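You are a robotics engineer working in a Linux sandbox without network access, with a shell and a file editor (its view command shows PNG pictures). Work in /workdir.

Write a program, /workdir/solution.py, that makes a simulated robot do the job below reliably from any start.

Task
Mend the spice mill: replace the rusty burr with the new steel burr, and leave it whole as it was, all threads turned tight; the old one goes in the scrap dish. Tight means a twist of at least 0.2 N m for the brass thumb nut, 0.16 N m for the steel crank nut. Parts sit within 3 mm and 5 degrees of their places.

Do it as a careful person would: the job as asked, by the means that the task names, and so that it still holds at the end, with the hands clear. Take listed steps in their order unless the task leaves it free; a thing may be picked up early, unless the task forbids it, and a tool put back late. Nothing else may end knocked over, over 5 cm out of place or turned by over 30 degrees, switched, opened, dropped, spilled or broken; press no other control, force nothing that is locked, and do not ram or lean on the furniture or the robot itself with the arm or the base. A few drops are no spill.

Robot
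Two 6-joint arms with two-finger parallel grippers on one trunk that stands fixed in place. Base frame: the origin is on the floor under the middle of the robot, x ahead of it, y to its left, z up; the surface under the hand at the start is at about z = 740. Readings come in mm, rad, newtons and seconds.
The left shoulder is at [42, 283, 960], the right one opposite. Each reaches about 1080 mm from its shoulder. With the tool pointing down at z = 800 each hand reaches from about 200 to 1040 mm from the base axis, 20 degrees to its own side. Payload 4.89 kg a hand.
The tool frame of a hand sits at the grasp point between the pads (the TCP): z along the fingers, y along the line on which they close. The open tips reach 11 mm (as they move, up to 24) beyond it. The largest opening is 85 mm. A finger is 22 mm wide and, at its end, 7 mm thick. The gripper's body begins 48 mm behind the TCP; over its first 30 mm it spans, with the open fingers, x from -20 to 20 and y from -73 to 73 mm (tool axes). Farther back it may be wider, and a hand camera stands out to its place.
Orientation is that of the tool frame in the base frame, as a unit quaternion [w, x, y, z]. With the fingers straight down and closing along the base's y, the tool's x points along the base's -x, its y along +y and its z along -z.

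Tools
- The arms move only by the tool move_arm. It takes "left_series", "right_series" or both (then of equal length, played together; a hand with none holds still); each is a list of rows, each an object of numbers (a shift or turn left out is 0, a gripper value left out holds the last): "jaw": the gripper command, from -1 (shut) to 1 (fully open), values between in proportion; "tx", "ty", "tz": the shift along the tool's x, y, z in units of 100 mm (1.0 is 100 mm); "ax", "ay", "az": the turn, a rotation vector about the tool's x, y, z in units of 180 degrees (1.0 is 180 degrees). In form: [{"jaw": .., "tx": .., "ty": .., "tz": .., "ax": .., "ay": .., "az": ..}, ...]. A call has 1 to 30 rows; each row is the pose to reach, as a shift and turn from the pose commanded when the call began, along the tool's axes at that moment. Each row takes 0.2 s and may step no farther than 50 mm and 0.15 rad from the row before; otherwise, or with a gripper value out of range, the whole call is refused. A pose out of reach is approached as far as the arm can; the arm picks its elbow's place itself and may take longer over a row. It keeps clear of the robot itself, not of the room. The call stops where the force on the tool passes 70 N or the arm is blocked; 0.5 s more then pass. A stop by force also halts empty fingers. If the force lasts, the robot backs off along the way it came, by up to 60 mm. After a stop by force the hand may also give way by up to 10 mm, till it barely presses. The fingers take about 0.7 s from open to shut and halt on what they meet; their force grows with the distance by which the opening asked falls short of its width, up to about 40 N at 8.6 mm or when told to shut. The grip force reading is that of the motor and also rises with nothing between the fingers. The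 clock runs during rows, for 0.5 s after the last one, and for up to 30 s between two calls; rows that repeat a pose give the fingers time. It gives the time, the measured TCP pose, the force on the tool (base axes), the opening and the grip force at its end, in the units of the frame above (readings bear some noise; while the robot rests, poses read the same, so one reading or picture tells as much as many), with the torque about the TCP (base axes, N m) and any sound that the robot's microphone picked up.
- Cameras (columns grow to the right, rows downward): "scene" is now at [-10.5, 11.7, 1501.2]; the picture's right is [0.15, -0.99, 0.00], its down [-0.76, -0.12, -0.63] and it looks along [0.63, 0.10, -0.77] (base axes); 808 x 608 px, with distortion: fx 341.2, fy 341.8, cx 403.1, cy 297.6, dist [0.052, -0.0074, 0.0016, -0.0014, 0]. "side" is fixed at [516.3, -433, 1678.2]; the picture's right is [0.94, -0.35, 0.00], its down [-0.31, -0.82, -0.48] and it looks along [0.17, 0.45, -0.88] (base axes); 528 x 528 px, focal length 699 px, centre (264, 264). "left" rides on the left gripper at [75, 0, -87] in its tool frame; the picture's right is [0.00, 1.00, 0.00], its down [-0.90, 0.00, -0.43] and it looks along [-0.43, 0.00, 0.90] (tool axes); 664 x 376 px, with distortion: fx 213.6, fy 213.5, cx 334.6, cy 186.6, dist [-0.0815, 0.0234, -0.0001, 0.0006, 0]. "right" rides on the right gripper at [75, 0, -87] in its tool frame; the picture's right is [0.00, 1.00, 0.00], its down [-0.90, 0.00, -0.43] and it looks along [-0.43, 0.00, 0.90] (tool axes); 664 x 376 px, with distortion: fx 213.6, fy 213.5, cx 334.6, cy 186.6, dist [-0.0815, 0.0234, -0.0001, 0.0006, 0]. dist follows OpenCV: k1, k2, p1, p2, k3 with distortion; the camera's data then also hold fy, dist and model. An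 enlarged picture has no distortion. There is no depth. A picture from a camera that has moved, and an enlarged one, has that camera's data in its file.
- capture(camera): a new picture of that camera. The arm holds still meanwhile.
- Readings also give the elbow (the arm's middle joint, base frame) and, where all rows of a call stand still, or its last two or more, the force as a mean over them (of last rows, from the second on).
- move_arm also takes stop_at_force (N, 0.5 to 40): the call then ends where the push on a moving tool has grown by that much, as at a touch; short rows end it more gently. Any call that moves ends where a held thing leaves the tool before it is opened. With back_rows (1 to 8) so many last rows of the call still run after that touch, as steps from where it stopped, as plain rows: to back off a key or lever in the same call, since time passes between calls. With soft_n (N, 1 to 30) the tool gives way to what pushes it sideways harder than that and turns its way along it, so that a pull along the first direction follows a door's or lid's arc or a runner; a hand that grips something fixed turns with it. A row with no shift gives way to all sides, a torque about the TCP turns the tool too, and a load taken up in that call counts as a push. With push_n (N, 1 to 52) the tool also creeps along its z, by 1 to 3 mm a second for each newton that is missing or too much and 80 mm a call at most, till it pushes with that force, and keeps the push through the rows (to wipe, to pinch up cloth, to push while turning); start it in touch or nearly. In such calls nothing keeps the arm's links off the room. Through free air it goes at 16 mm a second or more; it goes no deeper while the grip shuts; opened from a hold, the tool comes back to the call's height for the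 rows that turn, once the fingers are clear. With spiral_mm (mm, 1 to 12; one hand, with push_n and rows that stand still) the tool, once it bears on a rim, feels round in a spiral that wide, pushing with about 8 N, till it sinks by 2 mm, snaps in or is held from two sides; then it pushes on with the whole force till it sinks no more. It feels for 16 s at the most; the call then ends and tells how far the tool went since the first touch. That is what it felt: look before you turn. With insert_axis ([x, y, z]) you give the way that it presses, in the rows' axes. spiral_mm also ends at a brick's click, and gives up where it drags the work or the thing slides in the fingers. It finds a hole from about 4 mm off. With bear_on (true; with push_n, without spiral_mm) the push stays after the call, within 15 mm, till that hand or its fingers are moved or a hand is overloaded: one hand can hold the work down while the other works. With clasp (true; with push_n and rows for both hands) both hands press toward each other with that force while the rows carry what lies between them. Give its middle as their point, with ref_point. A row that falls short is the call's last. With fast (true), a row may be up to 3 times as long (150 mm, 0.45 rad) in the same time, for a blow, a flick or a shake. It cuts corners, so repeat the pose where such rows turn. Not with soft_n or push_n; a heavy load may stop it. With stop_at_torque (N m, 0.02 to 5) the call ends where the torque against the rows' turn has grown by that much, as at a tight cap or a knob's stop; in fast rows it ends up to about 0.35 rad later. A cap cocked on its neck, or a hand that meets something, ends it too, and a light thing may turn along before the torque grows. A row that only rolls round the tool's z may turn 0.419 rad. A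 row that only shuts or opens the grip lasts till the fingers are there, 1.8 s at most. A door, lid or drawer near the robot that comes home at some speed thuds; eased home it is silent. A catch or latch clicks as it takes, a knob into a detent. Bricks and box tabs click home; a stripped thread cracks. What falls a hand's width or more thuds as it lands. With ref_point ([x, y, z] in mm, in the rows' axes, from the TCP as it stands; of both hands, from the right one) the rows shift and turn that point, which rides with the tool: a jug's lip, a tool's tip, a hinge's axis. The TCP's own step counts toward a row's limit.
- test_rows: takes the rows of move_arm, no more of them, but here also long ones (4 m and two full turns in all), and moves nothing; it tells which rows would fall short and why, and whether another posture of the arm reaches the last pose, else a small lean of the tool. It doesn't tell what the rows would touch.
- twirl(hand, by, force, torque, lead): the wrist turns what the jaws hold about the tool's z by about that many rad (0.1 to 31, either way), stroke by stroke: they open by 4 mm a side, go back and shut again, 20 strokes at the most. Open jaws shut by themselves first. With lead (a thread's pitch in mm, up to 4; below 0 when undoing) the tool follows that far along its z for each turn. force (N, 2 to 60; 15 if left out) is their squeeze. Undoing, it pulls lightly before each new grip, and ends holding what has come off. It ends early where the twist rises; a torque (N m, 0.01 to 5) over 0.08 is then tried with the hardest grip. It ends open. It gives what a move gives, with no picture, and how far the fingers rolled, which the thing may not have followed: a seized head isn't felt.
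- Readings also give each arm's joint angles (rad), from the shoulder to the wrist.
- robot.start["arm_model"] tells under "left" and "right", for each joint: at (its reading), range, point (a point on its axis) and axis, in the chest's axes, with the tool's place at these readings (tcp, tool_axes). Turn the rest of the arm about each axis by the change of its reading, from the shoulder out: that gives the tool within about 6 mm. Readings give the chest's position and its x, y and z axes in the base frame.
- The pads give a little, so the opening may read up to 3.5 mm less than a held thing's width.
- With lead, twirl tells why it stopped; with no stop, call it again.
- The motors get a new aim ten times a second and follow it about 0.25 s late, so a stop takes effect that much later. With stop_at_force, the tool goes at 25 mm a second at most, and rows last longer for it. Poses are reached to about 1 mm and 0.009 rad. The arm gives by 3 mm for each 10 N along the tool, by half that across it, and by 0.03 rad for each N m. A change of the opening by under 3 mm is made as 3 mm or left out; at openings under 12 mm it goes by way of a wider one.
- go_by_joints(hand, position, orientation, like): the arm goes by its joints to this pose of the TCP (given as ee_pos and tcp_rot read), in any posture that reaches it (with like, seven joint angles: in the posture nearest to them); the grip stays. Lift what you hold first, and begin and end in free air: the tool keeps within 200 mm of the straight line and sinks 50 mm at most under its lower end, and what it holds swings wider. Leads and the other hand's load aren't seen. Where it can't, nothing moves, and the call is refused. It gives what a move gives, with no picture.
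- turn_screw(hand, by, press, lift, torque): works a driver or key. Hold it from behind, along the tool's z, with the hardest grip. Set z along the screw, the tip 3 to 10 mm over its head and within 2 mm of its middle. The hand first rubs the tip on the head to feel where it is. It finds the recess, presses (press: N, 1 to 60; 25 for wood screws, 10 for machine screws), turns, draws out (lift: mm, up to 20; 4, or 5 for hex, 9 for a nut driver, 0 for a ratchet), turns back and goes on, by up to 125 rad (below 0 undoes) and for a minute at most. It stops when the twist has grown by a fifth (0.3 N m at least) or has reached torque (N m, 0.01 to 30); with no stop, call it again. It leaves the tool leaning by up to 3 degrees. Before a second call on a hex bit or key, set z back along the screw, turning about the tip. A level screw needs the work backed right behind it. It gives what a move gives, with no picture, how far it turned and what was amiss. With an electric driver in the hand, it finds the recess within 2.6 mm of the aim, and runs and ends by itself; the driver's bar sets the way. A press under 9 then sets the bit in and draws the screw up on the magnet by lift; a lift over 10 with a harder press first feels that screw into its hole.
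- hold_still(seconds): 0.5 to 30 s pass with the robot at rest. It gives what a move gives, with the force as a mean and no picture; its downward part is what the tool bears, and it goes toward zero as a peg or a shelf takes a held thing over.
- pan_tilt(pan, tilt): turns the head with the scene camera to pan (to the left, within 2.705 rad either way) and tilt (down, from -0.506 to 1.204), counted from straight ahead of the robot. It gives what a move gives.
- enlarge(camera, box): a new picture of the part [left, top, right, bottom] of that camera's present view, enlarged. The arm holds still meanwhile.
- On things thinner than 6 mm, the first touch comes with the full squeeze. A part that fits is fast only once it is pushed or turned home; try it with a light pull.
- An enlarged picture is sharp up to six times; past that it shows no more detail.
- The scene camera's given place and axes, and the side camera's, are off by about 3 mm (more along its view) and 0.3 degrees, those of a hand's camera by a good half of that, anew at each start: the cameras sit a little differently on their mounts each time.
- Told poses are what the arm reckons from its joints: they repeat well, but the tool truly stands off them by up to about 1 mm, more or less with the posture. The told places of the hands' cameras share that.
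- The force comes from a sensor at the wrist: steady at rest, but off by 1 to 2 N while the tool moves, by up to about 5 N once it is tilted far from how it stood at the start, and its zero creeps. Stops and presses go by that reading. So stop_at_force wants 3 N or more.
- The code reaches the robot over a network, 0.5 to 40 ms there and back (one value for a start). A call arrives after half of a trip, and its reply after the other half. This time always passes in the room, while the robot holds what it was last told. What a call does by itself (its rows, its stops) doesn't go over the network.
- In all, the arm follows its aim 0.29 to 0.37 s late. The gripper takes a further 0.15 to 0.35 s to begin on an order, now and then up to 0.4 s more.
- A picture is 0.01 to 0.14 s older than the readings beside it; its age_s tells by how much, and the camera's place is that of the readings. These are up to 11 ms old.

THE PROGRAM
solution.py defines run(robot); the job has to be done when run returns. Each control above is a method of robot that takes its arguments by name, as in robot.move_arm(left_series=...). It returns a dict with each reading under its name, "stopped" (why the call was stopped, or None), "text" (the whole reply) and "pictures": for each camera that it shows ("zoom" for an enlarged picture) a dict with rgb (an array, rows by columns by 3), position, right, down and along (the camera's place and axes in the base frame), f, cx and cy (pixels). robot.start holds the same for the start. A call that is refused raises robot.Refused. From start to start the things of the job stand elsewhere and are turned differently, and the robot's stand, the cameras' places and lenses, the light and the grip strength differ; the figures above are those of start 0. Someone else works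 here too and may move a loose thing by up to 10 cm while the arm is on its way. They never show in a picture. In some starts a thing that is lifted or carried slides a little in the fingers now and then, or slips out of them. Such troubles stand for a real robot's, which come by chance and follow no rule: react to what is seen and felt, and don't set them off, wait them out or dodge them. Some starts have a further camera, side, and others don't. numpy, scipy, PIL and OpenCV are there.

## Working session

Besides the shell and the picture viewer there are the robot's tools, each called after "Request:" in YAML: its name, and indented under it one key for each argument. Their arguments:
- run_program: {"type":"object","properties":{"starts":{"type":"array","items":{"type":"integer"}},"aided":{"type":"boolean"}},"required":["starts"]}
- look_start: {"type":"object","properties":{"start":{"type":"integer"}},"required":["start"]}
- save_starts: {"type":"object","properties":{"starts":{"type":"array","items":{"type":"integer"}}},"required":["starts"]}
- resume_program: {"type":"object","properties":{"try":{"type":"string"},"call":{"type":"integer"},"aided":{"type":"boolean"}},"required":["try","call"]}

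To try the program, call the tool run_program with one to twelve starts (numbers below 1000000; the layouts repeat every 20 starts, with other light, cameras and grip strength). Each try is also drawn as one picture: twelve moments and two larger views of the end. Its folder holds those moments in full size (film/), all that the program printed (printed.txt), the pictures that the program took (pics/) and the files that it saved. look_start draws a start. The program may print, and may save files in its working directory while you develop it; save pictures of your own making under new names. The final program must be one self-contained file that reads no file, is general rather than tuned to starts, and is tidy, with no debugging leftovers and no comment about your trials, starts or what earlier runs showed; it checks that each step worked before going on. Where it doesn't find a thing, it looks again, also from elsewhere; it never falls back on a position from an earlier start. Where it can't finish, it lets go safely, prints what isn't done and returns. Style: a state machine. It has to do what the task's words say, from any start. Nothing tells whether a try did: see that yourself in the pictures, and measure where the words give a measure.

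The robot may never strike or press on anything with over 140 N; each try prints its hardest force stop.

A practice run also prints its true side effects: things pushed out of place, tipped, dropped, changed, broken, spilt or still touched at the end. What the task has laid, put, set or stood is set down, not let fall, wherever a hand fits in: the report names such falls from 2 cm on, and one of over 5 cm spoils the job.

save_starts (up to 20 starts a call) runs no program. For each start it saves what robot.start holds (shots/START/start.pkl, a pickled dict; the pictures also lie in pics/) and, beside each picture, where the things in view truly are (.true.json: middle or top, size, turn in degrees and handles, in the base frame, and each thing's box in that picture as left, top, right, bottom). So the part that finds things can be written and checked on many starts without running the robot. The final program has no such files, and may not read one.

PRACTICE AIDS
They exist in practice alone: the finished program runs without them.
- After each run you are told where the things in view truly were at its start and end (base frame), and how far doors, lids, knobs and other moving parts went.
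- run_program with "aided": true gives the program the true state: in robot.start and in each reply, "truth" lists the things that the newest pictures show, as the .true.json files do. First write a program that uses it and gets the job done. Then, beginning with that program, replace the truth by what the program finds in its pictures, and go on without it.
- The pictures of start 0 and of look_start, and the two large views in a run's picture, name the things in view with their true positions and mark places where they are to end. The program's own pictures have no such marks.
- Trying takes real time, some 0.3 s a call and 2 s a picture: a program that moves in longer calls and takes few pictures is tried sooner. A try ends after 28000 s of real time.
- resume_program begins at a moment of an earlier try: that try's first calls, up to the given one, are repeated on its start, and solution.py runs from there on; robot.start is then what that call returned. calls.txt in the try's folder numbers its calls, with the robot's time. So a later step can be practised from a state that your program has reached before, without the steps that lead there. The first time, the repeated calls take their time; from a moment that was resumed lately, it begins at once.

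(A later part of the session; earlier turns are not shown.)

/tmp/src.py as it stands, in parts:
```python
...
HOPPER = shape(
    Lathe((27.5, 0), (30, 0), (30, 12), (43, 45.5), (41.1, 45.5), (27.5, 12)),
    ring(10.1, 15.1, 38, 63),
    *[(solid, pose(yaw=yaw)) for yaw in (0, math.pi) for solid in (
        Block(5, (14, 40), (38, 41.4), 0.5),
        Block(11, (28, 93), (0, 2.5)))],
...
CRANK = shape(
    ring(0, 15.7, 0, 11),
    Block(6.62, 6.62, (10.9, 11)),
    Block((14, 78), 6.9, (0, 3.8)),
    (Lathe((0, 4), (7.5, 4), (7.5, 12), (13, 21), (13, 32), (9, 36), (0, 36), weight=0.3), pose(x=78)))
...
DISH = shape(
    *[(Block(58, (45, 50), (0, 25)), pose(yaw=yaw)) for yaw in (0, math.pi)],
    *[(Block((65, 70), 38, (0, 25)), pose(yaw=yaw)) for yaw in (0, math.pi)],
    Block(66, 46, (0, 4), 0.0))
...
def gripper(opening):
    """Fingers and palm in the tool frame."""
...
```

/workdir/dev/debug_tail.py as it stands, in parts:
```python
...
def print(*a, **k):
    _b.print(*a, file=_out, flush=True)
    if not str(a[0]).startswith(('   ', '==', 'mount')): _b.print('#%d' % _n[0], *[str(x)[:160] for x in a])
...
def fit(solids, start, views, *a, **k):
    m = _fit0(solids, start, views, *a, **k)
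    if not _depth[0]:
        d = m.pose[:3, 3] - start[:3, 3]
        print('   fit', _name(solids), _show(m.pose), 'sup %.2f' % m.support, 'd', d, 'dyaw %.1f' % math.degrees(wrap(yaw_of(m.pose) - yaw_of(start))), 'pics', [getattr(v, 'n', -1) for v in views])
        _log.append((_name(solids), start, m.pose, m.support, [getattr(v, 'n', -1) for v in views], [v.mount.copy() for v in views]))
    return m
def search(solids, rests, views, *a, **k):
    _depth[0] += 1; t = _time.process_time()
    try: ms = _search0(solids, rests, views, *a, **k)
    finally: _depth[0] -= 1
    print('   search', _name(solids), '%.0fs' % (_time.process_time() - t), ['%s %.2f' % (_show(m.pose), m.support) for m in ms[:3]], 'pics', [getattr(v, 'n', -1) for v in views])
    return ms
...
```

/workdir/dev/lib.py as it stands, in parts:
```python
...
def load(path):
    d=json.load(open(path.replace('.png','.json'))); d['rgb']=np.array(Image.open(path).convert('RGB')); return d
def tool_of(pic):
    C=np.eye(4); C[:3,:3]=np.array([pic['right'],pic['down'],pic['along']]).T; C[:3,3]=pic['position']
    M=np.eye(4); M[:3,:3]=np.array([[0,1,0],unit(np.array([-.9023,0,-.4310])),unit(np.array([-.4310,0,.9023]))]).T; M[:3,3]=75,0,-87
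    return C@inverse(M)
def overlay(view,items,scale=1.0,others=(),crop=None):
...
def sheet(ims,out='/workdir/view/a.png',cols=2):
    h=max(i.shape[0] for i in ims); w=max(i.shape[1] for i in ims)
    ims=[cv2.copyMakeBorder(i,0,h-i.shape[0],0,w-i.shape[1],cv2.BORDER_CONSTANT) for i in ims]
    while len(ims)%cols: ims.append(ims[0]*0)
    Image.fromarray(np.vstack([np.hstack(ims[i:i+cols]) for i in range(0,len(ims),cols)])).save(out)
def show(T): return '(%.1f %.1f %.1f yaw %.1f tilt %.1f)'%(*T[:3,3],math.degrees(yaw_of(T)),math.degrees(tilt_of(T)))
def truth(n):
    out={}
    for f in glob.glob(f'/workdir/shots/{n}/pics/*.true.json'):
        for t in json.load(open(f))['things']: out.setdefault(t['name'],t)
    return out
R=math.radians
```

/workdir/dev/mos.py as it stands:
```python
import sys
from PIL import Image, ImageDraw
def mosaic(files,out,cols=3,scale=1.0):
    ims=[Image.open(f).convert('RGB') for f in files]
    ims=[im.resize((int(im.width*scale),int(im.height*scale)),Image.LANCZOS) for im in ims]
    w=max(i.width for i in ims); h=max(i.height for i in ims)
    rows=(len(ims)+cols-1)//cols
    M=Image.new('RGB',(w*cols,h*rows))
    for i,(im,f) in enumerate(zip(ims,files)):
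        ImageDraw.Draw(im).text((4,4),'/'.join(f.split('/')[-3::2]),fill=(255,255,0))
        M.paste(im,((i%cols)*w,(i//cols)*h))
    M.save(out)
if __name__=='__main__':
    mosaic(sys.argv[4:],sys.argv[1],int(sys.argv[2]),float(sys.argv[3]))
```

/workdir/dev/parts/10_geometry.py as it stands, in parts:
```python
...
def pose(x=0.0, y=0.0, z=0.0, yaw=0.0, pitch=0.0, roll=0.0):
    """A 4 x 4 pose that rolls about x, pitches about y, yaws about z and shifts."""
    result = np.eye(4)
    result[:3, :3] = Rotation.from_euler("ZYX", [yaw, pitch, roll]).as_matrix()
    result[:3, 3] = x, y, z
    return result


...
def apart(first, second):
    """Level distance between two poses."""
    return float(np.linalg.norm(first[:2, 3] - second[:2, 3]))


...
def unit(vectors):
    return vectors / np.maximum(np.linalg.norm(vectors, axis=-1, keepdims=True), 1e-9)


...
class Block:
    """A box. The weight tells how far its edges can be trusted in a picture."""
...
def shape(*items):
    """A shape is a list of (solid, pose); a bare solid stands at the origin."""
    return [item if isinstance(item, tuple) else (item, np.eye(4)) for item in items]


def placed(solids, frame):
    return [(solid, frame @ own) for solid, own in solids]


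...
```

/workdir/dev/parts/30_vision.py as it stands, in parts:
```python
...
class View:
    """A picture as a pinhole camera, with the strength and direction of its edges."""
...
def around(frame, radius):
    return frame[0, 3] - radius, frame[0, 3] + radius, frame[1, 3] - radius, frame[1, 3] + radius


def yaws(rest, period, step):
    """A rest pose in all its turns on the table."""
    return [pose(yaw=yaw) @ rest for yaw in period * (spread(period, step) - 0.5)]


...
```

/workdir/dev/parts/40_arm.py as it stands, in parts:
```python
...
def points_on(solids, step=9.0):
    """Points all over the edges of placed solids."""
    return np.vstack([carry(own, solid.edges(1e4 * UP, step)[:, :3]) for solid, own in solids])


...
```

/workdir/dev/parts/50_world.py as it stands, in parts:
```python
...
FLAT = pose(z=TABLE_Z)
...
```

```bash
cd /workdir && ls runs | tail -8 && cut -c1-200 runs/016_start1/debug.txt | tail -40 && sed -n 55,64p runs/016_start1/calls.txt | cut -c1-400
```

```text
014_start0
015_start0
015_start5
015_start6
016_start0
016_start1
016_start2
016_start3
   #37 107s l rows 15  (550.3 7.2 949.2 y174.2 t0.2) w -2.75 F [-1.  -0.2 -0.1] Tz 0.00 op 36.4 
   #38 111s l rows 15  (550.2 6.2 950.5 y128.9 t0.3) w 2.74 F [-1.1 -3.8 -0.2] Tz -0.02 op 27.2 
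   #39 115s l rows 15  (550.6 7.2 949.9 y174.2 t0.2) w -2.75 F [-1.3 -0.5 -0.4] Tz 0.00 op 36.0 
   #40 120s l rows 15  (550.3 6.3 951.4 y129.1 t0.1) w 2.74 F [ 0.1 -4.2 -0.6] Tz -0.03 op 28.0 
   #41 124s l rows 15  (550.4 7.2 950.9 y174.2 t0.3) w -2.75 F [-0.8 -0.6 -0.5] Tz 0.00 op 36.4 
   #42 128s l rows 15  (550.2 6.8 952.3 y129.6 t0.3) w 2.75 F [-0.3 -3.9 -0.7] Tz -0.01 op 27.2 
   #43 133s l rows 15  (550.2 7.2 952.3 y174.0 t0.2) w -2.76 F [-0.9 -0.6 -0.3] Tz -0.01 op 37.2 
   #44 137s l rows 15  (550.2 6.7 952.5 y129.4 t0.1) w 2.75 F [-1.3 -0.5  0.6] Tz 0.00 op 28.0 
   #45 138s l rows 1 {'stop_at_for': 4} (550.3 6.8 954.5 y129.3 t0.1) w 2.75 F [-1.  -0.4 -0.5] Tz -0.02 op 28.0 
   #46 138s l rows 1 {'stop_at_for': 4} (550.4 6.7 958.4 y129.3 t0.1) w 2.75 F [-0.9 -0.4 -1.2] Tz -0.02 op 28.0 
== SET_DOWN steel crank nut #47 140s cpu 43
   #51 147s l rows 6 {'stop_at_for': 4.0} (745.1 90.1 765.2 y90.1 t0.3) w 1.85 F [-1.  -0.6  1. ] Tz 0.01 op 28.0 row 6 (left hand): the force on the tool changed by as much as w
   #52 148s l rows 1  (745.1 90.2 765.1 y90.1 t0.3) w 1.85 F [-1.1 -0.8  0.2] Tz 0.01 op 39.6 
   fit STEEL_NUT (745.8 90.6 740.0 y90.1 t0.0) sup 0.66 d [ 0.62  0.47 -0.  ] dyaw 0.0 pics [54]
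== NEXT_STEP steel crank nut #54 150s cpu 43
== FIND crank #54 150s cpu 43
   fit MILL (550.6 7.1 740.0 y-10.5 t0.0) sup 0.80 d [ 0.31  0.17 -0.  ] dyaw 0.1 pics [56]
== PICK crank #56 153s cpu 44
   #58 156s l rows 7 {'stop_at_for': 6} (550.8 8.2 935.1 y-11.1 t0.4) w 0.29 F [-0.8 -0.4 -0.2] Tz 0.01 op 47.6 
   #59 158s l rows 1  (550.8 7.2 935.1 y-11.1 t0.3) w 0.29 F [-1.6 -3.3  0.7] Tz 0.01 op 30.8 
== SET_DOWN crank #60 159s cpu 44
   SOUND heard: thud
   #62 163s l rows 7  (534.5 -239.4 872.9 y-39.9 t0.6) w 0.08 F [-1.2 -0.7  0.4] Tz 0.02 op 0.0 row 4 (left hand): the held thing left the tool; the commanded p
crank: stopped in row 4 (left hand): the held thing left the tool; the commanded pose is now the measured one
== RECOVER crank #62 163s cpu 44
== GIVE_UP crank #62 163s cpu 44
Stopped: stopped in row 4 (left hand): the held thing left the tool; the commanded pose is now the measured one
Not done: crank set aside
Not done: brass thumb nut set aside
Not done: brass thumb nut set aside
Not done: hopper set aside
Not done: rusty burr put in the scrap dish
Not done: steel burr fitted to the mill
Not done: hopper fitted to the mill
Not done: brass thumb nut fitted to the mill
Not done: brass thumb nut fitted to the mill
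Not done: crank fitted to the mill
Not done: steel crank nut fitted to the mill
mount [(array([-1.59, -1.83,  1.12]), array([ 0.84, -2.5 ,  2.25])), (array([0., 0., 0.]), array([0., 0., 0.]))]
END real 178s sim 163s
55 153.0 s move_arm
56 153.0 s enlarge
57 154.2 s move_arm
58 156.3 s move_arm
59 157.8 s move_arm
60 159.3 s move_arm
61 161.6 s move_arm
62 162.9 s move_arm
```

```bash
cd /workdir && awk '/== FIT_IN steel burr/,0' runs/016_start0/debug.txt | cut -c1-190 | grep -v "rows 15 " | head -120
```

```text
== FIT_IN steel burr #156 370s cpu 47
   fit BURR (529.2 78.6 953.9 y-64.9 t0.4) sup 0.75 d [ 0.36 -0.01 -0.43] dyaw 0.2 pics [158]
   fit MILL (528.1 78.4 740.0 y25.3 t0.0) sup 0.76 d [0.25 0.08 0.  ] dyaw -0.1 pics [158]
   #160 375s l rows 21 {'stop_at_for': 4.0} (528.6 75.7 996.3 y-65.9 t0.4) w -0.75 F [ 0.1 -0.5 -2.3] Tz -0.01 op 18.7 row 4 (left hand): the force on the tool changed by as much as w
   #161 387s l rows 3 {'push_n': 6, 'spiral_mm': 4} (527.4 74.4 916.4 y-66.1 t1.7) w -0.74 F [ 1.  -1.1 -2.7] Tz 0.02 op 18.7 
   #162 388s l rows 3 {'stop_at_for': 4.0} (527.2 74.6 907.9 y-66.1 t1.7) w -0.74 F [ 0.3 -0.7 -2.1] Tz 0.02 op 18.7 row 3 (left hand): the force on the tool changed by as much as w
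   #163 389s l rows 1  (527.1 74.6 908.0 y-66.1 t2.1) w -0.73 F [0.3 0.2 0.4] Tz 0.01 op 31.2 
   fit MILL (528.2 78.3 740.0 y25.3 t0.0) sup 0.79 d [ 0.01 -0.16  0.  ] dyaw -0.0 pics [165]
   fit BURR (528.2 78.7 842.4 y-150.8 t0.1) sup 0.78 d [0.04 0.4  0.38] dyaw 4.3 pics [165]
== NEXT_STEP steel burr #165 390s cpu 47
== FIND hopper #165 390s cpu 47
   fit HOPPER (491.2 450.3 740.0 y62.5 t0.0) sup 0.70 d [-0.09 -0.22  0.  ] dyaw 0.1 pics [168]
== PICK hopper #168 394s cpu 47
   #170 398s l rows 7 {'stop_at_for': 6} (491.3 450.9 812.2 y62.6 t0.3) w 0.71 F [-0.1 -0.5  0.6] Tz 0.03 op 46.4 
   #171 400s l rows 1  (491.2 450.9 812.3 y62.6 t0.4) w 0.71 F [-0.6 -0.7  0.6] Tz 0.01 op 30.0 
== FIT_IN hopper #172 401s cpu 47
   fit HOPPER (527.7 78.5 951.5 y27.5 t0.7) sup 0.70 d [-0.31  0.11 -3.41] dyaw 2.0 pics [174]
   fit MILL (528.0 78.6 740.0 y25.3 t0.0) sup 0.75 d [-0.13  0.36  0.  ] dyaw 0.0 pics [174]
   #176 411s l rows 21 {'stop_at_for': 4.0} (529.0 79.2 918.2 y23.5 t0.3) w 0.81 F [ 0.   0.2 -1.9] Tz 0.01 op 30.0 row 21 (left hand): the force on the tool changed by as much as 
   #177 412s l rows 1  (529.1 79.3 918.3 y23.5 t0.3) w 0.81 F [0.5 0.5 0.2] Tz 0.00 op 42.5 
   fit MILL (528.2 78.7 740.0 y25.4 t0.0) sup 0.79 d [0.16 0.09 0.  ] dyaw 0.1 pics [179]
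   fit HOPPER (528.3 78.8 842.4 y25.5 t0.3) sup 0.74 d [0.1  0.12 0.41] dyaw 0.0 pics [179]
== NEXT_STEP hopper #179 413s cpu 48
== FIND brass thumb nut #179 413s cpu 48
   fit BRASS_NUT (715.5 -0.6 740.0 y60.0 t0.0) sup 0.61 d [ 0.52  0.52 -0.  ] dyaw 0.0 pics [182]
== PICK brass thumb nut #182 417s cpu 48
   #184 420s l rows 7 {'stop_at_for': 6} (715.5 0.0 766.4 y-22.6 t0.1) w 0.00 F [0.1 0.2 1. ] Tz 0.03 op 42.5 
   #185 422s l rows 1  (715.5 0.0 766.4 y-22.6 t0.1) w 0.00 F [-0.1 -0.2  1.1] Tz 0.02 op 25.7 
== FIT_IN brass thumb nut #186 424s cpu 48
   fit BRASS_NUT (564.3 4.9 877.5 y60.0 t1.6) sup 0.60 d [ 0.72 -0.26 -1.48] dyaw -0.0 pics [188]
   fit MILL (528.1 78.6 740.0 y25.6 t0.0) sup 0.76 d [-0.05 -0.09  0.  ] dyaw 0.2 pics [188]
   #190 429s l rows 4 {'stop_at_for': 4.0} (563.7 5.0 884.0 y-22.6 t1.6) w 0.09 F [0.7 0.3 0.7] Tz 0.02 op 25.7 row 4 (left hand): the force on the tool changed by as much as w
   #191 434s l rows 3 {'push_n': 6, 'spiral_mm': 4} (562.5 2.3 877.2 y-22.6 t1.4) w 0.09 F [0.3 0.6 0.9] Tz 0.02 op 25.7 row 3 (left hand): it sank and bears again, or is held from two 
   #192 435s l rows 1 {'stop_at_for': 4.0} (562.5 2.4 877.2 y-22.6 t1.5) w 0.09 F [0.  0.6 0.9] Tz 0.02 op 25.7 row 1 (left hand): the force on the tool changed by as much as w
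== SCREW_ON brass thumb nut #192 435s cpu 48
   #193 436s l rows 1  (562.5 2.3 877.2 y-22.6 t1.5) w 0.09 F [0.  0.4 0.6] Tz 0.02 op 35.5 
   #196 440s l rows 1  (562.3 1.9 877.3 y129.4 t0.2) w 2.75 F [0.2 0.1 0. ] Tz 0.00 op 25.7 
   #197 445s l rows 14 {'push_n': 3, 'stop_at_tor': 0.1} (561.9 2.9 876.1 y174.3 t0.3) w -2.75 F [-3.5  2.3  2.4] Tz 0.05 op 25.4 
   #210 502s l rows 10  (562.8 3.1 870.9 y58.5 t0.1) w 1.51 F [ 0.  -0.1  0.5] Tz 0.01 op 35.5 
   #211 506s l rows 18 {'stop_at_tor': 0.3} (562.5 3.3 870.9 y40.3 t0.2) w 1.19 F [-1.1  1.   2. ] Tz -0.23 op 25.4 row 7 (left hand): the torque grew by the amount asked; the comm
   #212 507s l rows 1  (562.5 3.3 870.9 y40.7 t0.1) w 1.20 F [-0.4  0.   0.9] Tz 0.02 op 35.1 
   #213 509s l rows 18 {'stop_at_tor': 0.3} (562.5 3.2 870.9 y37.8 t0.3) w 1.15 F [ 0.  -0.2  0.5] Tz -0.28 op 25.4 row 4 (left hand): the torque grew by the amount asked; the comm
   #214 510s l rows 1  (562.5 3.2 870.9 y38.4 t0.3) w 1.16 F [-0.1  0.   0.3] Tz 0.02 op 35.1 
   fit MILL (527.6 78.4 740.0 y25.7 t0.0) sup 0.72 d [-0.55 -0.18  0.  ] dyaw 0.1 pics [216]
   fit BRASS_NUT (563.6 3.9 842.9 y25.4 t0.3) sup 0.65 d [ 0.41 -0.41 -2.1 ] dyaw -0.3 pics [216]
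== NEXT_STEP brass thumb nut #216 512s cpu 48
== FIND brass thumb nut #216 512s cpu 48
   fit BRASS_NUT (475.1 286.4 740.0 y30.2 t0.0) sup 0.66 d [0.06 0.02 0.  ] dyaw -0.0 pics [219]
== PICK brass thumb nut #219 516s cpu 49
   #221 520s l rows 8 {'stop_at_for': 6} (471.5 285.0 765.6 y0.7 t0.2) w 0.02 F [0.2 0.3 1. ] Tz 0.02 op 42.5 
   #222 522s l rows 1  (471.5 285.0 765.7 y0.7 t0.2) w 0.02 F [0.5 0.1 0.9] Tz 0.02 op 26.1 
== FIT_IN brass thumb nut #223 523s cpu 49
   fit BRASS_NUT (491.2 151.7 877.9 y7.3 t2.5) sup 0.63 d [ 0.77  0.21 -1.18] dyaw 0.1 pics [225]
   fit MILL (527.9 78.4 740.0 y25.5 t0.0) sup 0.42 d [ 0.33 -0.07 -0.  ] dyaw -0.2 pics [225]
   search MILL 3s ['(528.8 78.2 740.0 y25.6 t0.0) 0.71', '(528.8 78.2 740.0 y25.6 t0.0) 0.71', '(554.3 85.3 740.0 y6.8 t0.0) 0.28'] pics [228, 230]
   fit BRASS_NUT (492.1 151.5 877.1 y35.7 t1.1) sup 0.66 d [ 0.33 -0.06 -1.6 ] dyaw -0.0 pics [233]
   fit MILL (528.1 77.8 740.0 y25.3 t0.0) sup 0.73 d [-0.64 -0.42  0.  ] dyaw -0.3 pics [233]
   #235 545s l rows 4 {'stop_at_for': 4.0} (486.1 150.5 884.3 y6.2 t3.0) w 0.42 F [ 0.5  0.2 -0.2] Tz 0.02 op 25.4 row 4 (left hand): the force on the tool changed by as much as w
   #236 550s l rows 3 {'push_n': 6, 'spiral_mm': 4} (485.0 151.1 878.0 y6.2 t3.5) w 0.42 F [-1.9  0.7  1.1] Tz 0.02 op 25.4 row 3 (left hand): it sank and bears again, or is held from two 
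   #237 551s l rows 1 {'stop_at_for': 4.0} (485.0 151.1 878.0 y6.2 t3.5) w 0.42 F [0.3 0.2 0.3] Tz 0.02 op 25.4 row 1 (left hand): the force on the tool changed by as much as w
== SCREW_ON brass thumb nut #237 551s cpu 52
   #238 552s l rows 1  (485.0 151.1 878.0 y6.2 t3.5) w 0.42 F [0.3 0.2 0.9] Tz 0.02 op 35.1 
   #240 556s l rows 1  (486.8 152.5 878.0 y140.7 t0.2) w 2.75 F [1.6 3.8 2.7] Tz 0.00 op 26.1 
   #241 560s l rows 14 {'push_n': 3, 'stop_at_tor': 0.1} (483.9 150.3 877.0 y-174.4 t0.1) w -2.75 F [-6.1 -2.7  3.9] Tz 0.04 op 26.1 
   #254 618s l rows 10  (485.4 150.1 870.4 y69.1 t0.1) w 1.50 F [0.2 0.1 0.3] Tz 0.01 op 34.7 
   #255 622s l rows 18 {'stop_at_tor': 0.3} (485.2 150.1 870.5 y36.7 t0.1) w 0.94 F [ 0.8 -0.7  0.8] Tz -0.17 op 25.7 row 12 (left hand): the torque grew by the amount asked; the com
   #256 623s l rows 1  (485.2 150.1 870.5 y37.2 t0.2) w 0.95 F [-0.2 -0.4  0.7] Tz 0.01 op 34.7 
   #257 625s l rows 18 {'stop_at_tor': 0.3} (484.8 150.2 870.5 y36.5 t0.2) w 0.94 F [ 0.5 -0.4  0.2] Tz -0.06 op 25.7 row 3 (left hand): the torque grew by the amount asked; the comm
   #258 626s l rows 1  (484.8 150.2 870.5 y36.6 t0.2) w 0.94 F [ 0.4 -0.3  0.2] Tz 0.01 op 35.5 
   fit MILL (527.1 78.4 740.0 y27.1 t0.0) sup 0.53 d [-1.    0.56 -0.  ] dyaw 1.8 pics [260]
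   fit BRASS_NUT (488.9 152.3 840.3 y27.1 t0.3) sup 0.69 d [-0.7   0.72 -4.68] dyaw -0.0 pics [260]
== NEXT_STEP brass thumb nut #260 627s cpu 53
== FIND crank #260 627s cpu 53
   fit CRANK (489.1 -268.9 740.0 y148.0 t0.0) sup 0.86 d [-0.13  0.11  0.  ] dyaw -0.1 pics [263]
== PICK crank #263 632s cpu 53
   #265 635s l rows 7 {'stop_at_for': 6} (490.4 -268.4 765.7 y-31.8 t0.2) w 0.29 F [0.2 0.  0.8] Tz 0.00 op 47.6 
   #266 637s l rows 1  (490.4 -268.4 765.7 y-31.8 t0.2) w 0.29 F [ 0.  -0.3  0.7] Tz 0.02 op 30.8 
== FIT_IN crank #267 638s cpu 53
   fit CRANK (527.7 78.7 955.6 y-152.4 t1.1) sup 0.81 d [-0.25 -0.26  0.65] dyaw 0.8 pics [269]
   fit MILL (525.7 78.9 740.0 y28.1 t0.0) sup 0.75 d [-1.44  0.54  0.  ] dyaw 1.0 pics [269]
   #271 645s l rows 8 {'stop_at_for': 4.0} (528.0 79.7 944.7 y27.4 t1.0) w 0.87 F [0.4 0.  1.6] Tz 0.02 op 30.8 row 6 (left hand): the force on the tool changed by as much as w
   #272 654s l rows 3 {'push_n': 6, 'spiral_mm': 4} (526.3 79.3 933.9 y27.0 t1.9) w 0.86 F [-0.6 -0.4  1. ] Tz 0.02 op 30.8 row 3 (left hand): it sank and bears again, or is held from two 
   #273 656s l rows 2 {'stop_at_for': 4.0} (526.3 79.3 933.9 y27.0 t1.9) w 0.86 F [0.1 0.  0.9] Tz 0.03 op 30.8 row 2 (left hand): the force on the tool changed by as much as w
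   #274 657s l rows 1  (526.3 79.3 933.9 y27.0 t1.9) w 0.86 F [-0.4  0.1  0.7] Tz 0.02 op 43.3 
   fit MILL (525.5 78.9 740.0 y27.9 t0.0) sup 0.77 d [-0.19  0.02 -0.  ] dyaw -0.2 pics [276]
   fit CRANK (524.1 78.4 910.5 y-152.7 t0.3) sup 0.85 d [-1.4  -0.58  1.85] dyaw -0.2 pics [276]
== NEXT_STEP crank #276 658s cpu 53
== FIND steel crank nut #276 658s cpu 53
   fit STEEL_NUT (522.3 -134.9 740.0 y30.2 t0.0) sup 0.62 d [ 0.07  0.54 -0.  ] dyaw 0.0 pics [279]
== PICK steel crank nut #279 662s cpu 53
   #281 665s l rows 8 {'stop_at_for': 6} (522.0 -135.2 766.0 y-45.0 t0.0) w -0.09 F [-0.2  0.2  0.5] Tz 0.01 op 42.9 
   #282 667s l rows 1  (522.1 -135.2 766.2 y-45.0 t0.0) w -0.09 F [-0.1  0.   0.8] Tz 0.03 op 26.9 
== FIT_IN steel crank nut #283 668s cpu 53
   fit STEEL_NUT (525.9 79.7 954.8 y52.0 t0.6) sup 0.65 d [ 0.8   0.13 -0.18] dyaw -0.0 pics [285]
   fit MILL (525.7 79.2 740.0 y27.8 t0.0) sup 0.75 d [ 0.17  0.24 -0.  ] dyaw -0.1 pics [285]
   #287 674s l rows 4 {'stop_at_for': 4.0} (525.0 78.3 956.7 y-23.2 t0.3) w -0.00 F [-0.3  0.1  0.8] Tz -0.01 op 26.9 row 4 (left hand): the force on the tool changed by as much as w
== SCREW_ON steel crank nut #287 674s cpu 54
   #288 675s l rows 1  (524.7 79.6 958.1 y-23.2 t0.3) w -0.01 F [ 0.1 -0.3  0.4] Tz 0.02 op 35.9 
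   #291 680s l rows 1  (523.5 79.0 955.1 y134.7 t0.4) w 2.75 F [-2.3 -3.   0.5] Tz 0.00 op 27.7 
   #292 683s l rows 14 {'push_n': 3, 'stop_at_tor': 0.1} (524.3 78.2 953.9 y179.7 t0.5) w -2.75 F [-1.8 -6.3  1.9] Tz 0.06 op 27.3 
   #305 745s l rows 10  (523.9 77.9 947.7 y63.8 t0.4) w 1.51 F [-0.1 -0.3  0. ] Tz 0.02 op 36.7 
   #306 748s l rows 18 {'stop_at_tor': 0.3} (523.9 78.4 947.6 y40.4 t0.5) w 1.10 F [0.7 0.4 0.5] Tz -0.28 op 27.3 row 10 (left hand): the torque grew by the amount asked; the com
   #307 750s l rows 1  (523.9 78.4 947.6 y41.0 t0.6) w 1.11 F [0.8 0.  0.7] Tz 0.02 op 36.3 
   #308 751s l rows 18 {'stop_at_tor': 0.3} (524.0 78.4 947.6 y37.5 t0.6) w 1.05 F [0.5 0.1 0.4] Tz -0.28 op 27.3 row 4 (left hand): the torque grew by the amount asked; the comm
   #309 753s l rows 1  (524.0 78.4 947.6 y38.1 t0.6) w 1.06 F [ 0.3 -0.1  0.3] Tz 0.01 op 36.3 
   fit MILL (524.8 79.6 740.0 y27.3 t0.0) sup 0.76 d [-0.9   0.44  0.  ] dyaw -0.4 pics [311]
   fit STEEL_NUT (524.6 79.3 918.9 y27.3 t0.1) sup 0.70 d [-0.23 -0.28 -1.09] dyaw -0.0 pics [311]
== NEXT_STEP steel crank nut #311 754s cpu 54
== CHECK steel crank nut #311 754s cpu 54
The mill is mended.
mount [(array([-1.75,  0.5 ,  0.24]), array([0.  , 3.64, 0.78])), (array([0., 0., 0.]), array([0., 0., 0.]))]
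END real 682s sim 757s
```

```bash
cd /workdir && awk '/== FIND rusty/,/== FIT_IN steel burr/' runs/016_start0/debug.txt | cut -c1-190; ls runs/016_start0/pics | tr '\n' ' '; ls runs/016_start1 runs/016_start1/film; python3 - <<'E'
import json,glob
for n in (0,):
    for f in glob.glob(f'/workdir/shots/{n}/pics/*scene*.true.json'):
        for t in json.load(open(f))['things']: print({k:v for k,v in t.items() if k!='box'})
E
```

```text
== FIND rusty burr #137 341s cpu 46
   fit MILL (527.9 78.3 740.0 y25.3 t0.0) sup 0.80 d [0.15 0.25 0.  ] dyaw -0.0 pics [139]
== PICK rusty burr #139 344s cpu 47
   #141 347s l rows 7 {'stop_at_for': 6} (528.1 78.3 908.3 y-65.0 t0.3) w -0.73 F [0.2 0.4 0.9] Tz 0.03 op 35.1 
   #142 348s l rows 1  (527.1 78.0 908.2 y-65.0 t0.3) w -0.73 F [-2.9 -1.3  1. ] Tz 0.02 op 18.7 
== SET_DOWN rusty burr #143 350s cpu 47
   #147 358s l rows 6 {'stop_at_for': 4.0} (659.0 -149.8 810.2 y-60.7 t0.3) w -0.46 F [ 0.2  0.1 -1.5] Tz 0.02 op 18.7 row 5 (left hand): the force on the tool changed by as much as w
   #148 359s l rows 1  (659.0 -149.8 810.3 y-60.7 t0.3) w -0.46 F [0.2 0.1 0.6] Tz 0.02 op 31.6 
   fit BURR (659.9 -149.3 744.0 y-151.2 t0.0) sup 0.80 d [0.91 0.55 0.  ] dyaw -0.5 pics [150]
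== NEXT_STEP rusty burr #150 360s cpu 47
== FIND steel burr #150 360s cpu 47
   fit BURR (571.7 326.6 739.7 y-26.9 t0.3) sup 0.84 d [-0.09 -0.04 -0.  ] dyaw 0.0 pics [152]
== PICK steel burr #152 364s cpu 47
   #154 367s l rows 7 {'stop_at_for': 6} (574.4 326.3 805.3 y-27.3 t0.2) w -0.55 F [ 0.4 -0.1  0.1] Tz 0.02 op 35.1 
   #155 368s l rows 1  (574.5 326.3 805.3 y-27.3 t0.3) w -0.55 F [ 0.3 -0.4 -0.1] Tz 0.01 op 18.7 
== FIT_IN steel burr #156 370s cpu 47
000_left.json 000_left.png 000_right.json 000_right.png 000_scene.json 000_scene.png 000_side.json 000_side.png 006_zoom.json 006_zoom.png 009_zoom.json 009_zoom.png 011_zoom.json 011_zoom.png 013_zoom.json 013_zoom.png 016_zoom.json 016_zoom.png 018_zoom.json 018_zoom.png 020_zoom.json 020_zoom.png 024_zoom.json 024_zoom.png 026_zoom.json 026_zoom.png 029_zoom.json 029_zoom.png 033_zoom.json 033_zoom.png 070_zoom.json 070_zoom.png 072_zoom.json 072_zoom.png 085_zoom.json 085_zoom.png 088_zoom.json 088_zoom.png 119_zoom.json 119_zoom.png 124_zoom.json 124_zoom.png 153_zoom.json 153_zoom.png 155_zoom.json 155_zoom.png 167_zoom.json 167_zoom.png 169_zoom.json 169_zoom.png 181_zoom.json 181_zoom.png 183_zoom.json 183_zoom.png 189_zoom.json 189_zoom.png 197_zoom.json 197_zoom.png 201_zoom.json 201_zoom.png 207_zoom.json 207_zoom.png 212_zoom.json 212_zoom.png 216_zoom.json 216_zoom.png 222_zoom.json 222_zoom.png 253_zoom.json 253_zoom.png 257_zoom.json 257_zoom.png 263_zoom.json 263_zoom.png 266_left.json 266_left.png 268_left.json 268_left.png 271_zoom.json 271_zoom.png 301_zoom.json 301_zoom.png 304_zoom.json 304_zoom.png 311_zoom.json 311_zoom.png 318_zoom.json 318_zoom.png 321_zoom.json 321_zoom.png 327_zoom.json 327_zoom.png 355_zoom.json 355_zoom.png runs/016_start1:
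calls.txt
debug.pkl
debug.txt
film
film.png
pics
printed.txt
solution.py

runs/016_start1/film:
00_0s.png
01_40s.png
02_47s.png
03_64s.png
04_75s.png
05_83s.png
06_99s.png
07_107s.png
08_124s.png
09_140s.png
10_147s.png
11_163s.png
{'name': 'wooden spice mill', 'centre': [527.0, 77.0, 836.0], 'size': [150.0, 150.0, 193.0], 'yaw': -109.0, 'tilt': 0, 'foot_top_z': [740.0, 933.0]}
{'name': 'steel burr', 'centre': [571.0, 326.0, 778.0], 'size': [39.0, 39.0, 77.0], 'yaw': -26.0, 'tilt': 0, 'foot_top_z': [740.0, 817.0]}
{'name': 'copper hopper', 'centre': [527.0, 77.0, 873.0], 'size': [186.0, 87.0, 63.0], 'yaw': -64.0, 'tilt': 0, 'foot_top_z': [842.0, 905.0]}
{'name': 'mill crank', 'centre': [492.0, 61.0, 925.0], 'size': [108.0, 31.0, 36.0], 'yaw': -154.0, 'tilt': 2, 'foot_top_z': [905.0, 945.0]}
{'name': 'brass thumb nut', 'centre': [491.0, 151.0, 853.0], 'size': [26.0, 26.0, 16.0], 'yaw': -109.0, 'tilt': 0, 'foot_top_z': [845.0, 861.0]}
{'name': 'brass thumb nut', 'centre': [562.0, 3.0, 853.0], 'size': [26.0, 26.0, 16.0], 'yaw': -109.0, 'tilt': 0, 'foot_top_z': [845.0, 861.0]}
{'name': 'steel crank nut', 'centre': [527.0, 77.0, 927.0], 'size': [28.0, 28.0, 14.0], 'yaw': -109.0, 'tilt': 0, 'foot_top_z': [920.0, 934.0]}
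{'name': 'rusty burr', 'centre': [527.0, 77.0, 880.0], 'size': [39.0, 39.0, 77.0], 'yaw': -154.0, 'tilt': 0, 'foot_top_z': [842.0, 919.0]}
{'name': 'spice scrap', 'top': [657.0, -152.0, 744.0], 'size': [134.0, 94.0], 'yaw': -90.0}
{'name': 'spice mill drawer', 'centre': [504.0, 85.0, 774.0], 'handles': [[451.0, 104.0, 778.0]], 'moves': 'slides', 'axis': [-0.94, 0.33, 0.0], 'now': 0.0, 'shut_open': [0.0, 70.0]}
{'name': 'spare part board', 'centre': [684.0, 320.0, 750.0], 'size': [110.0, 100.0, 20.0], 'yaw': -94.0, 'tilt': 0, 'foot_top_z': [740.0, 760.0]}
```

```bash
cd /workdir && P=runs/016_start0/pics && python3 dev/mos.py view/a.png 2 1.0 $P/181_zoom.png $P/183_zoom.png $P/216_zoom.png $P/318_zoom.png $P/321_zoom.png $P/311_zoom.png
```

```text
(no output)
```

View /workdir/view/a.png

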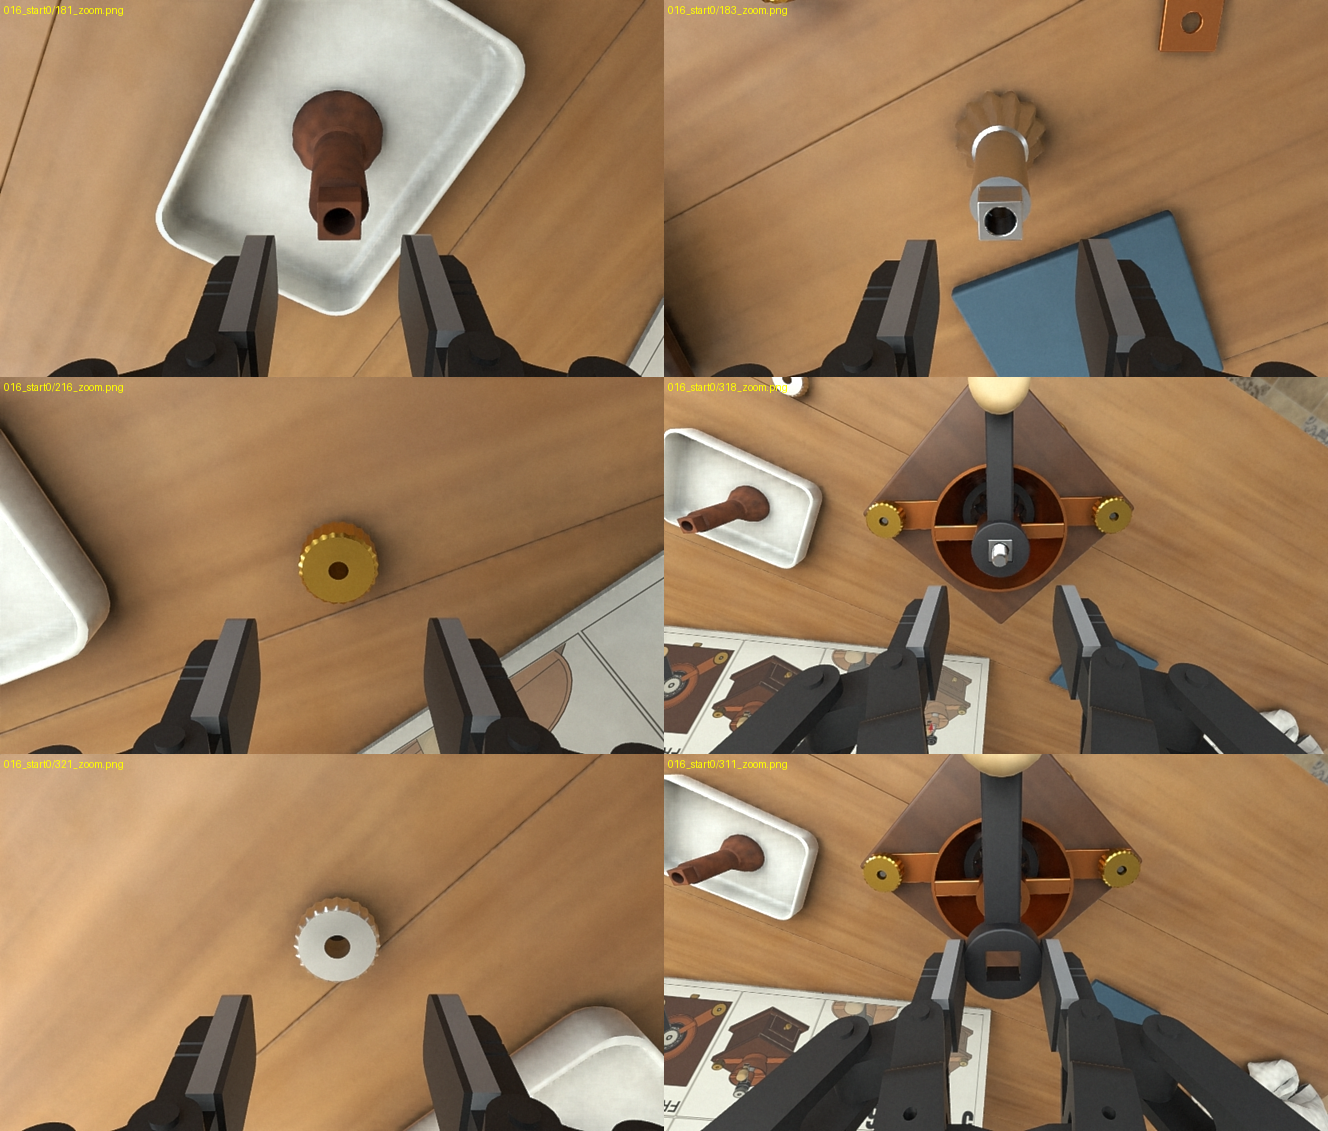

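```bash
cd /workdir && cat > dev/t6.py <<'E'
from lib import *
d=pickle.load(open('/workdir/runs/016_start0/debug.pkl','rb'))
mount=d['log'][-1][5][0]
P='/workdir/runs/016_start0/pics/'
views=[]
for n in ('181','216','318','311','321'):
    p=load(P+n+'_zoom.png'); views.append(View(p,mount,placed(gripper(40),tool_of(p))))
def dish(a,b,h,t,c):
    return shape(*[(Block(a-c,(b-t,b),(h-1.0,h)),pose(yaw=y)) for y in (0,math.pi)],*[(Block((a-t,a),b-c,(h-1.0,h)),pose(yaw=y)) for y in (0,math.pi)])
D=pose(657.5,-151,740,R(-90))
res=[]
for a in (68,69,70,71):
  for h in (22,23,24,25,26):
    for t in (2,3):
      m=fit(dish(a,a-20,h,t,12),D,views,4); res.append((round(m.support,3),a,h,t,show(m.pose)))
res.sort(reverse=True); print(*res[:6],sep='\n')
_,a,h,t,_=res[0]; m=fit(dish(a,a-20,h,t,12),D,views,4)
sheet([overlay(v,[placed(dish(a,a-20,h,t,12),m.pose)],1.0) for v in views[:4]])
E
cd dev && python3 t6.py
```

```text
(np.float64(0.527), 70, 25, 3, '(657.0 -151.8 740.0 yaw -90.2 tilt 0.0)')
(np.float64(0.522), 70, 26, 3, '(656.9 -151.6 740.0 yaw -90.1 tilt 0.0)')
(np.float64(0.497), 68, 26, 2, '(657.8 -149.6 740.0 yaw -90.2 tilt 0.0)')
(np.float64(0.491), 71, 22, 3, '(657.7 -152.8 740.0 yaw -90.1 tilt 0.0)')
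(np.float64(0.489), 71, 25, 2, '(658.4 -150.7 740.0 yaw -90.2 tilt 0.0)')
(np.float64(0.482), 71, 26, 3, '(658.2 -152.6 740.0 yaw -90.2 tilt 0.0)')
```

View /workdir/view/a.png

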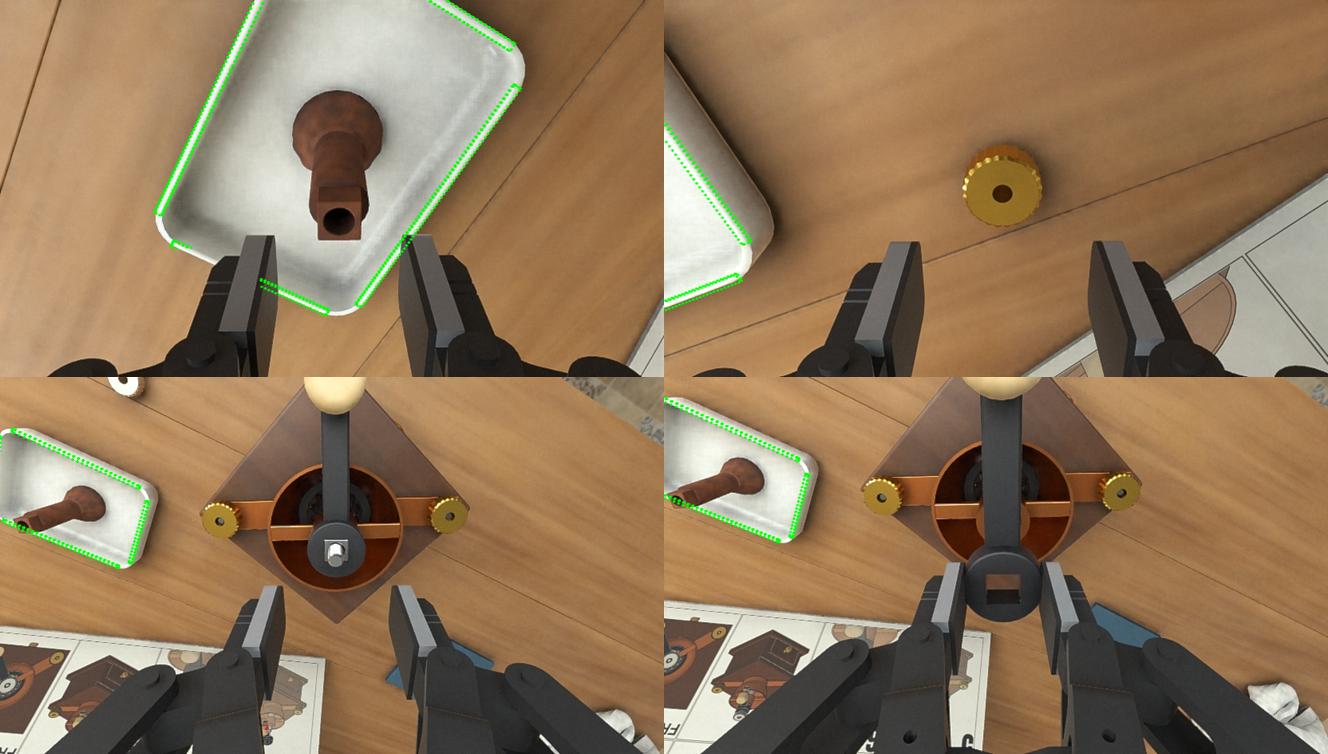

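```bash
cd /workdir && cat > dev/t7.py <<'E'
from lib import *
d=pickle.load(open('/workdir/runs/016_start0/debug.pkl','rb'))
mount=d['log'][-1][5][0]
P='/workdir/runs/016_start0/pics/'
views=[]
for n in ('181','216','318','311','321'):
    p=load(P+n+'_zoom.png'); views.append(View(p,mount,placed(gripper(40),tool_of(p))))
def dish(a,h,foot,w):
    out=[]
    for yaw,(L,W) in zip(np.arange(4)*math.pi/2,[(a,a-20),(a-20,a)]*2):
        out+=[(Block(L-12,(W,W+.01),(h,h+.01),1),pose(yaw=yaw)),(Block(L-14,(W-foot,W-foot+.01),(1,1.01),w),pose(yaw=yaw)),(Block(L-3,(W-4,W-foot-0.5),(0,h-.5),0),pose(yaw=yaw))]
    return shape(*out,Block(66,46,(0,4),0))
D=pose(657.5,-151,740,R(-90))
res=[]
for a in (69.5,70,70.5):
  for h in (23,24,25):
    for foot in (0,1,2):
      m=fit(dish(a,h,foot,.5),D,views,4); res.append((round(float(m.support),3),a,h,foot,show(m.pose)))
res.sort(reverse=True); print(*res[:5],sep='\n')
_,a,h,foot,_=res[0]; S=dish(a,h,foot,.5)
print([round(float(fit(S,D,[v],4).support),2) for v in views],[round(float(fit(S,pose(15,20,0,.3)@D,[v],4).support),2) for v in views])
for n in range(0,20,2):
    st=pickle.load(open(f'/workdir/shots/{n}/start.pkl','rb')); t=truth(n)['spice scrap']
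    vs=[View(st['pictures'][k]) for k in ('scene','left','right')]
    T=pose(*t['top'][:2],740,R(t['yaw']))
    print(n,t['size'],[ '%.2f'%fit(M,T,vs,6).support for M in (DISH,S)], ['%.2f/%.0f'%(m.support,apart(m.pose,T)) for m in search(S,yaws(FLAT,math.pi,.15),vs,around(T,250),8,count=10)[:4]])
# stable rests
from scipy.spatial import ConvexHull
def rests(solids,com):
    Pts=points_on(solids,1.5); H=ConvexHull(Pts); Pts=Pts[H.vertices]
    out=[]
    rng=np.random.default_rng(0)
    for k in range(150):
        u=unit(rng.normal(size=3)); s=.1
        f=lambda u:((com-Pts)@u).max()
        for it in range(400):
            v=unit(u+s*rng.normal(size=3))
            if f(v)<f(u): u=v
            s=max(s*.985,.003)
        for o in out:
            if o[0]@u>.99: o[2]+=1; break
        else: out.append([u,f(u),1])
    for u,h,c in sorted(out,key=lambda o:-o[2]): print(' up',u,'tilt %.0f'%math.degrees(math.acos(u[2])),'h %.1f'%h,c)
print('crank'); rests(CRANK,np.array([23,0,7.]))
print('hopper'); rests(HOPPER,np.array([0,0,25.]))
E
cd dev && python3 t7.py
```

```text
(0.189, 70.5, 23, 2, '(656.3 -150.8 740.0 yaw -88.4 tilt 0.0)')
(0.182, 70.5, 23, 1, '(656.4 -151.0 740.0 yaw -88.3 tilt 0.0)')
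(0.178, 69.5, 23, 0, '(655.6 -148.9 740.0 yaw -91.4 tilt 0.0)')
(0.174, 70.5, 23, 0, '(656.3 -150.8 740.0 yaw -88.3 tilt 0.0)')
(0.167, 69.5, 24, 0, '(658.4 -149.3 740.0 yaw -89.6 tilt 0.0)')
[0.11, 0.1, 0.25, 0.2, 0.19] [0.0, 0.08, 0.12, 0.18, 0.0]
0 [134.0, 94.0] ['0.42', '0.21'] ['0.29/239', '0.28/239', '0.27/289', '0.26/142']
2 [134.0, 94.0] ['0.46', '0.15'] ['0.35/259', '0.34/241', '0.30/191', '0.29/209']
4 [134.0, 94.0] ['0.45', '0.22'] ['0.35/232', '0.35/245', '0.33/245', '0.32/323']
6 [134.0, 94.0] ['0.44', '0.24'] ['0.40/316', '0.34/268', '0.34/330', '0.32/300']
8 [134.0, 94.0] ['0.41', '0.22'] ['0.40/235', '0.39/244', '0.36/150', '0.36/161']
10 [134.0, 94.0] ['0.42', '0.17'] ['0.44/249', '0.36/241', '0.35/154', '0.34/153']
12 [134.0, 94.0] ['0.41', '0.17'] ['0.32/156', '0.31/157', '0.30/219', '0.29/249']
14 [134.0, 94.0] ['0.45', '0.15'] ['0.33/115', '0.33/252', '0.32/226', '0.28/246']
16 [134.0, 94.0] ['0.41', '0.15'] ['0.34/268', '0.32/342', '0.31/147', '0.30/152']
18 [134.0, 94.0] ['0.45', '0.14'] ['0.34/330', '0.33/225', '0.33/330', '0.32/146']
crank
 up [0. 0. 1.] tilt 0 h 7.0 44
 up [ 0.28  0.08 -0.96] tilt 163 h 14.9 29
 up [-0.04 -1.    0.01] tilt 90 h 14.9 16
 up [-0.11 -0.95  0.28] tilt 73 h 14.5 14
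 up [-0.04  1.    0.01] tilt 89 h 14.9 9
 up [-0.11  0.95  0.29] tilt 73 h 14.5 9
 up [-0.1  -0.88  0.46] tilt 63 h 14.8 3
 up [ 0.14 -0.76 -0.63] tilt 129 h 18.0 2
 up [-0.02  0.21  0.98] tilt 12 h 9.7 2
 up [-0.03 -0.32  0.95] tilt 19 h 10.9 2
 up [-0.07  0.6   0.8 ] tilt 37 h 13.5 2
 up [ 0.06 -0.94 -0.34] tilt 110 h 17.5 2
 up [ 0.19  0.62 -0.76] tilt 140 h 17.6 2
 up [-0.09  0.74  0.66] tilt 48 h 14.4 2
 up [ 0.19 -0.61 -0.77] tilt 140 h 17.5 2
 up [-0.05  0.41  0.91] tilt 24 h 11.7 2
 up [ 0.27 -0.19 -0.94] tilt 160 h 15.3 2
 up [ 0.26  0.28 -0.92] tilt 158 h 15.8 2
 up [ 0.25 -0.38 -0.89] tilt 153 h 16.4 1
 up [ 0.22  0.5  -0.84] tilt 147 h 17.0 1
 up [-0.05 -0.45  0.89] tilt 27 h 12.2 1
 up [-0.08 -0.67  0.74] tilt 42 h 14.0 1
hopper
 up [ 0. -0.  1.] tilt 0 h 25.0 35
 up [ 0.96 -0.1   0.27] tilt 74 h 35.7 16
 up [-0.96 -0.03  0.27] tilt 74 h 35.7 11
 up [-0.94 -0.19  0.27] tilt 74 h 35.7 10
 up [ 0.  0. -1.] tilt 180 h 38.0 9
 up [0.96 0.1  0.27] tilt 74 h 35.7 9
 up [ 0.39 -0.36 -0.85] tilt 148 h 40.2 7
 up [-0.41  0.34 -0.85] tilt 148 h 40.2 7
 up [ 0.53  0.08 -0.85] tilt 148 h 40.2 5
 up [ 0.17 -0.5  -0.85] tilt 148 h 40.2 5
 up [ 0.45  0.28 -0.85] tilt 148 h 40.2 5
 up [-0.09 -0.52 -0.85] tilt 148 h 40.2 4
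 up [ 0.22  0.48 -0.85] tilt 148 h 40.2 4
 up [-0.95  0.15  0.27] tilt 74 h 35.7 4
 up [-0.41 -0.34 -0.85] tilt 148 h 40.2 4
 up [ 0.5  -0.18 -0.85] tilt 148 h 40.2 2
 up [-0.53 -0.05 -0.85] tilt 148 h 40.2 2
 up [-0.29  0.45 -0.85] tilt 148 h 40.2 2
 up [ 0.07  0.53 -0.85] tilt 148 h 40.2 2
 up [-0.49 -0.21 -0.85] tilt 148 h 40.2 2
 up [-0.29 -0.45 -0.85] tilt 148 h 40.2 2
 up [-0.51  0.15 -0.85] tilt 148 h 40.2 1
 up [-0.14  0.51 -0.85] tilt 148 h 40.2 1
 up [ 0.35  0.4  -0.85] tilt 148 h 40.2 1
```

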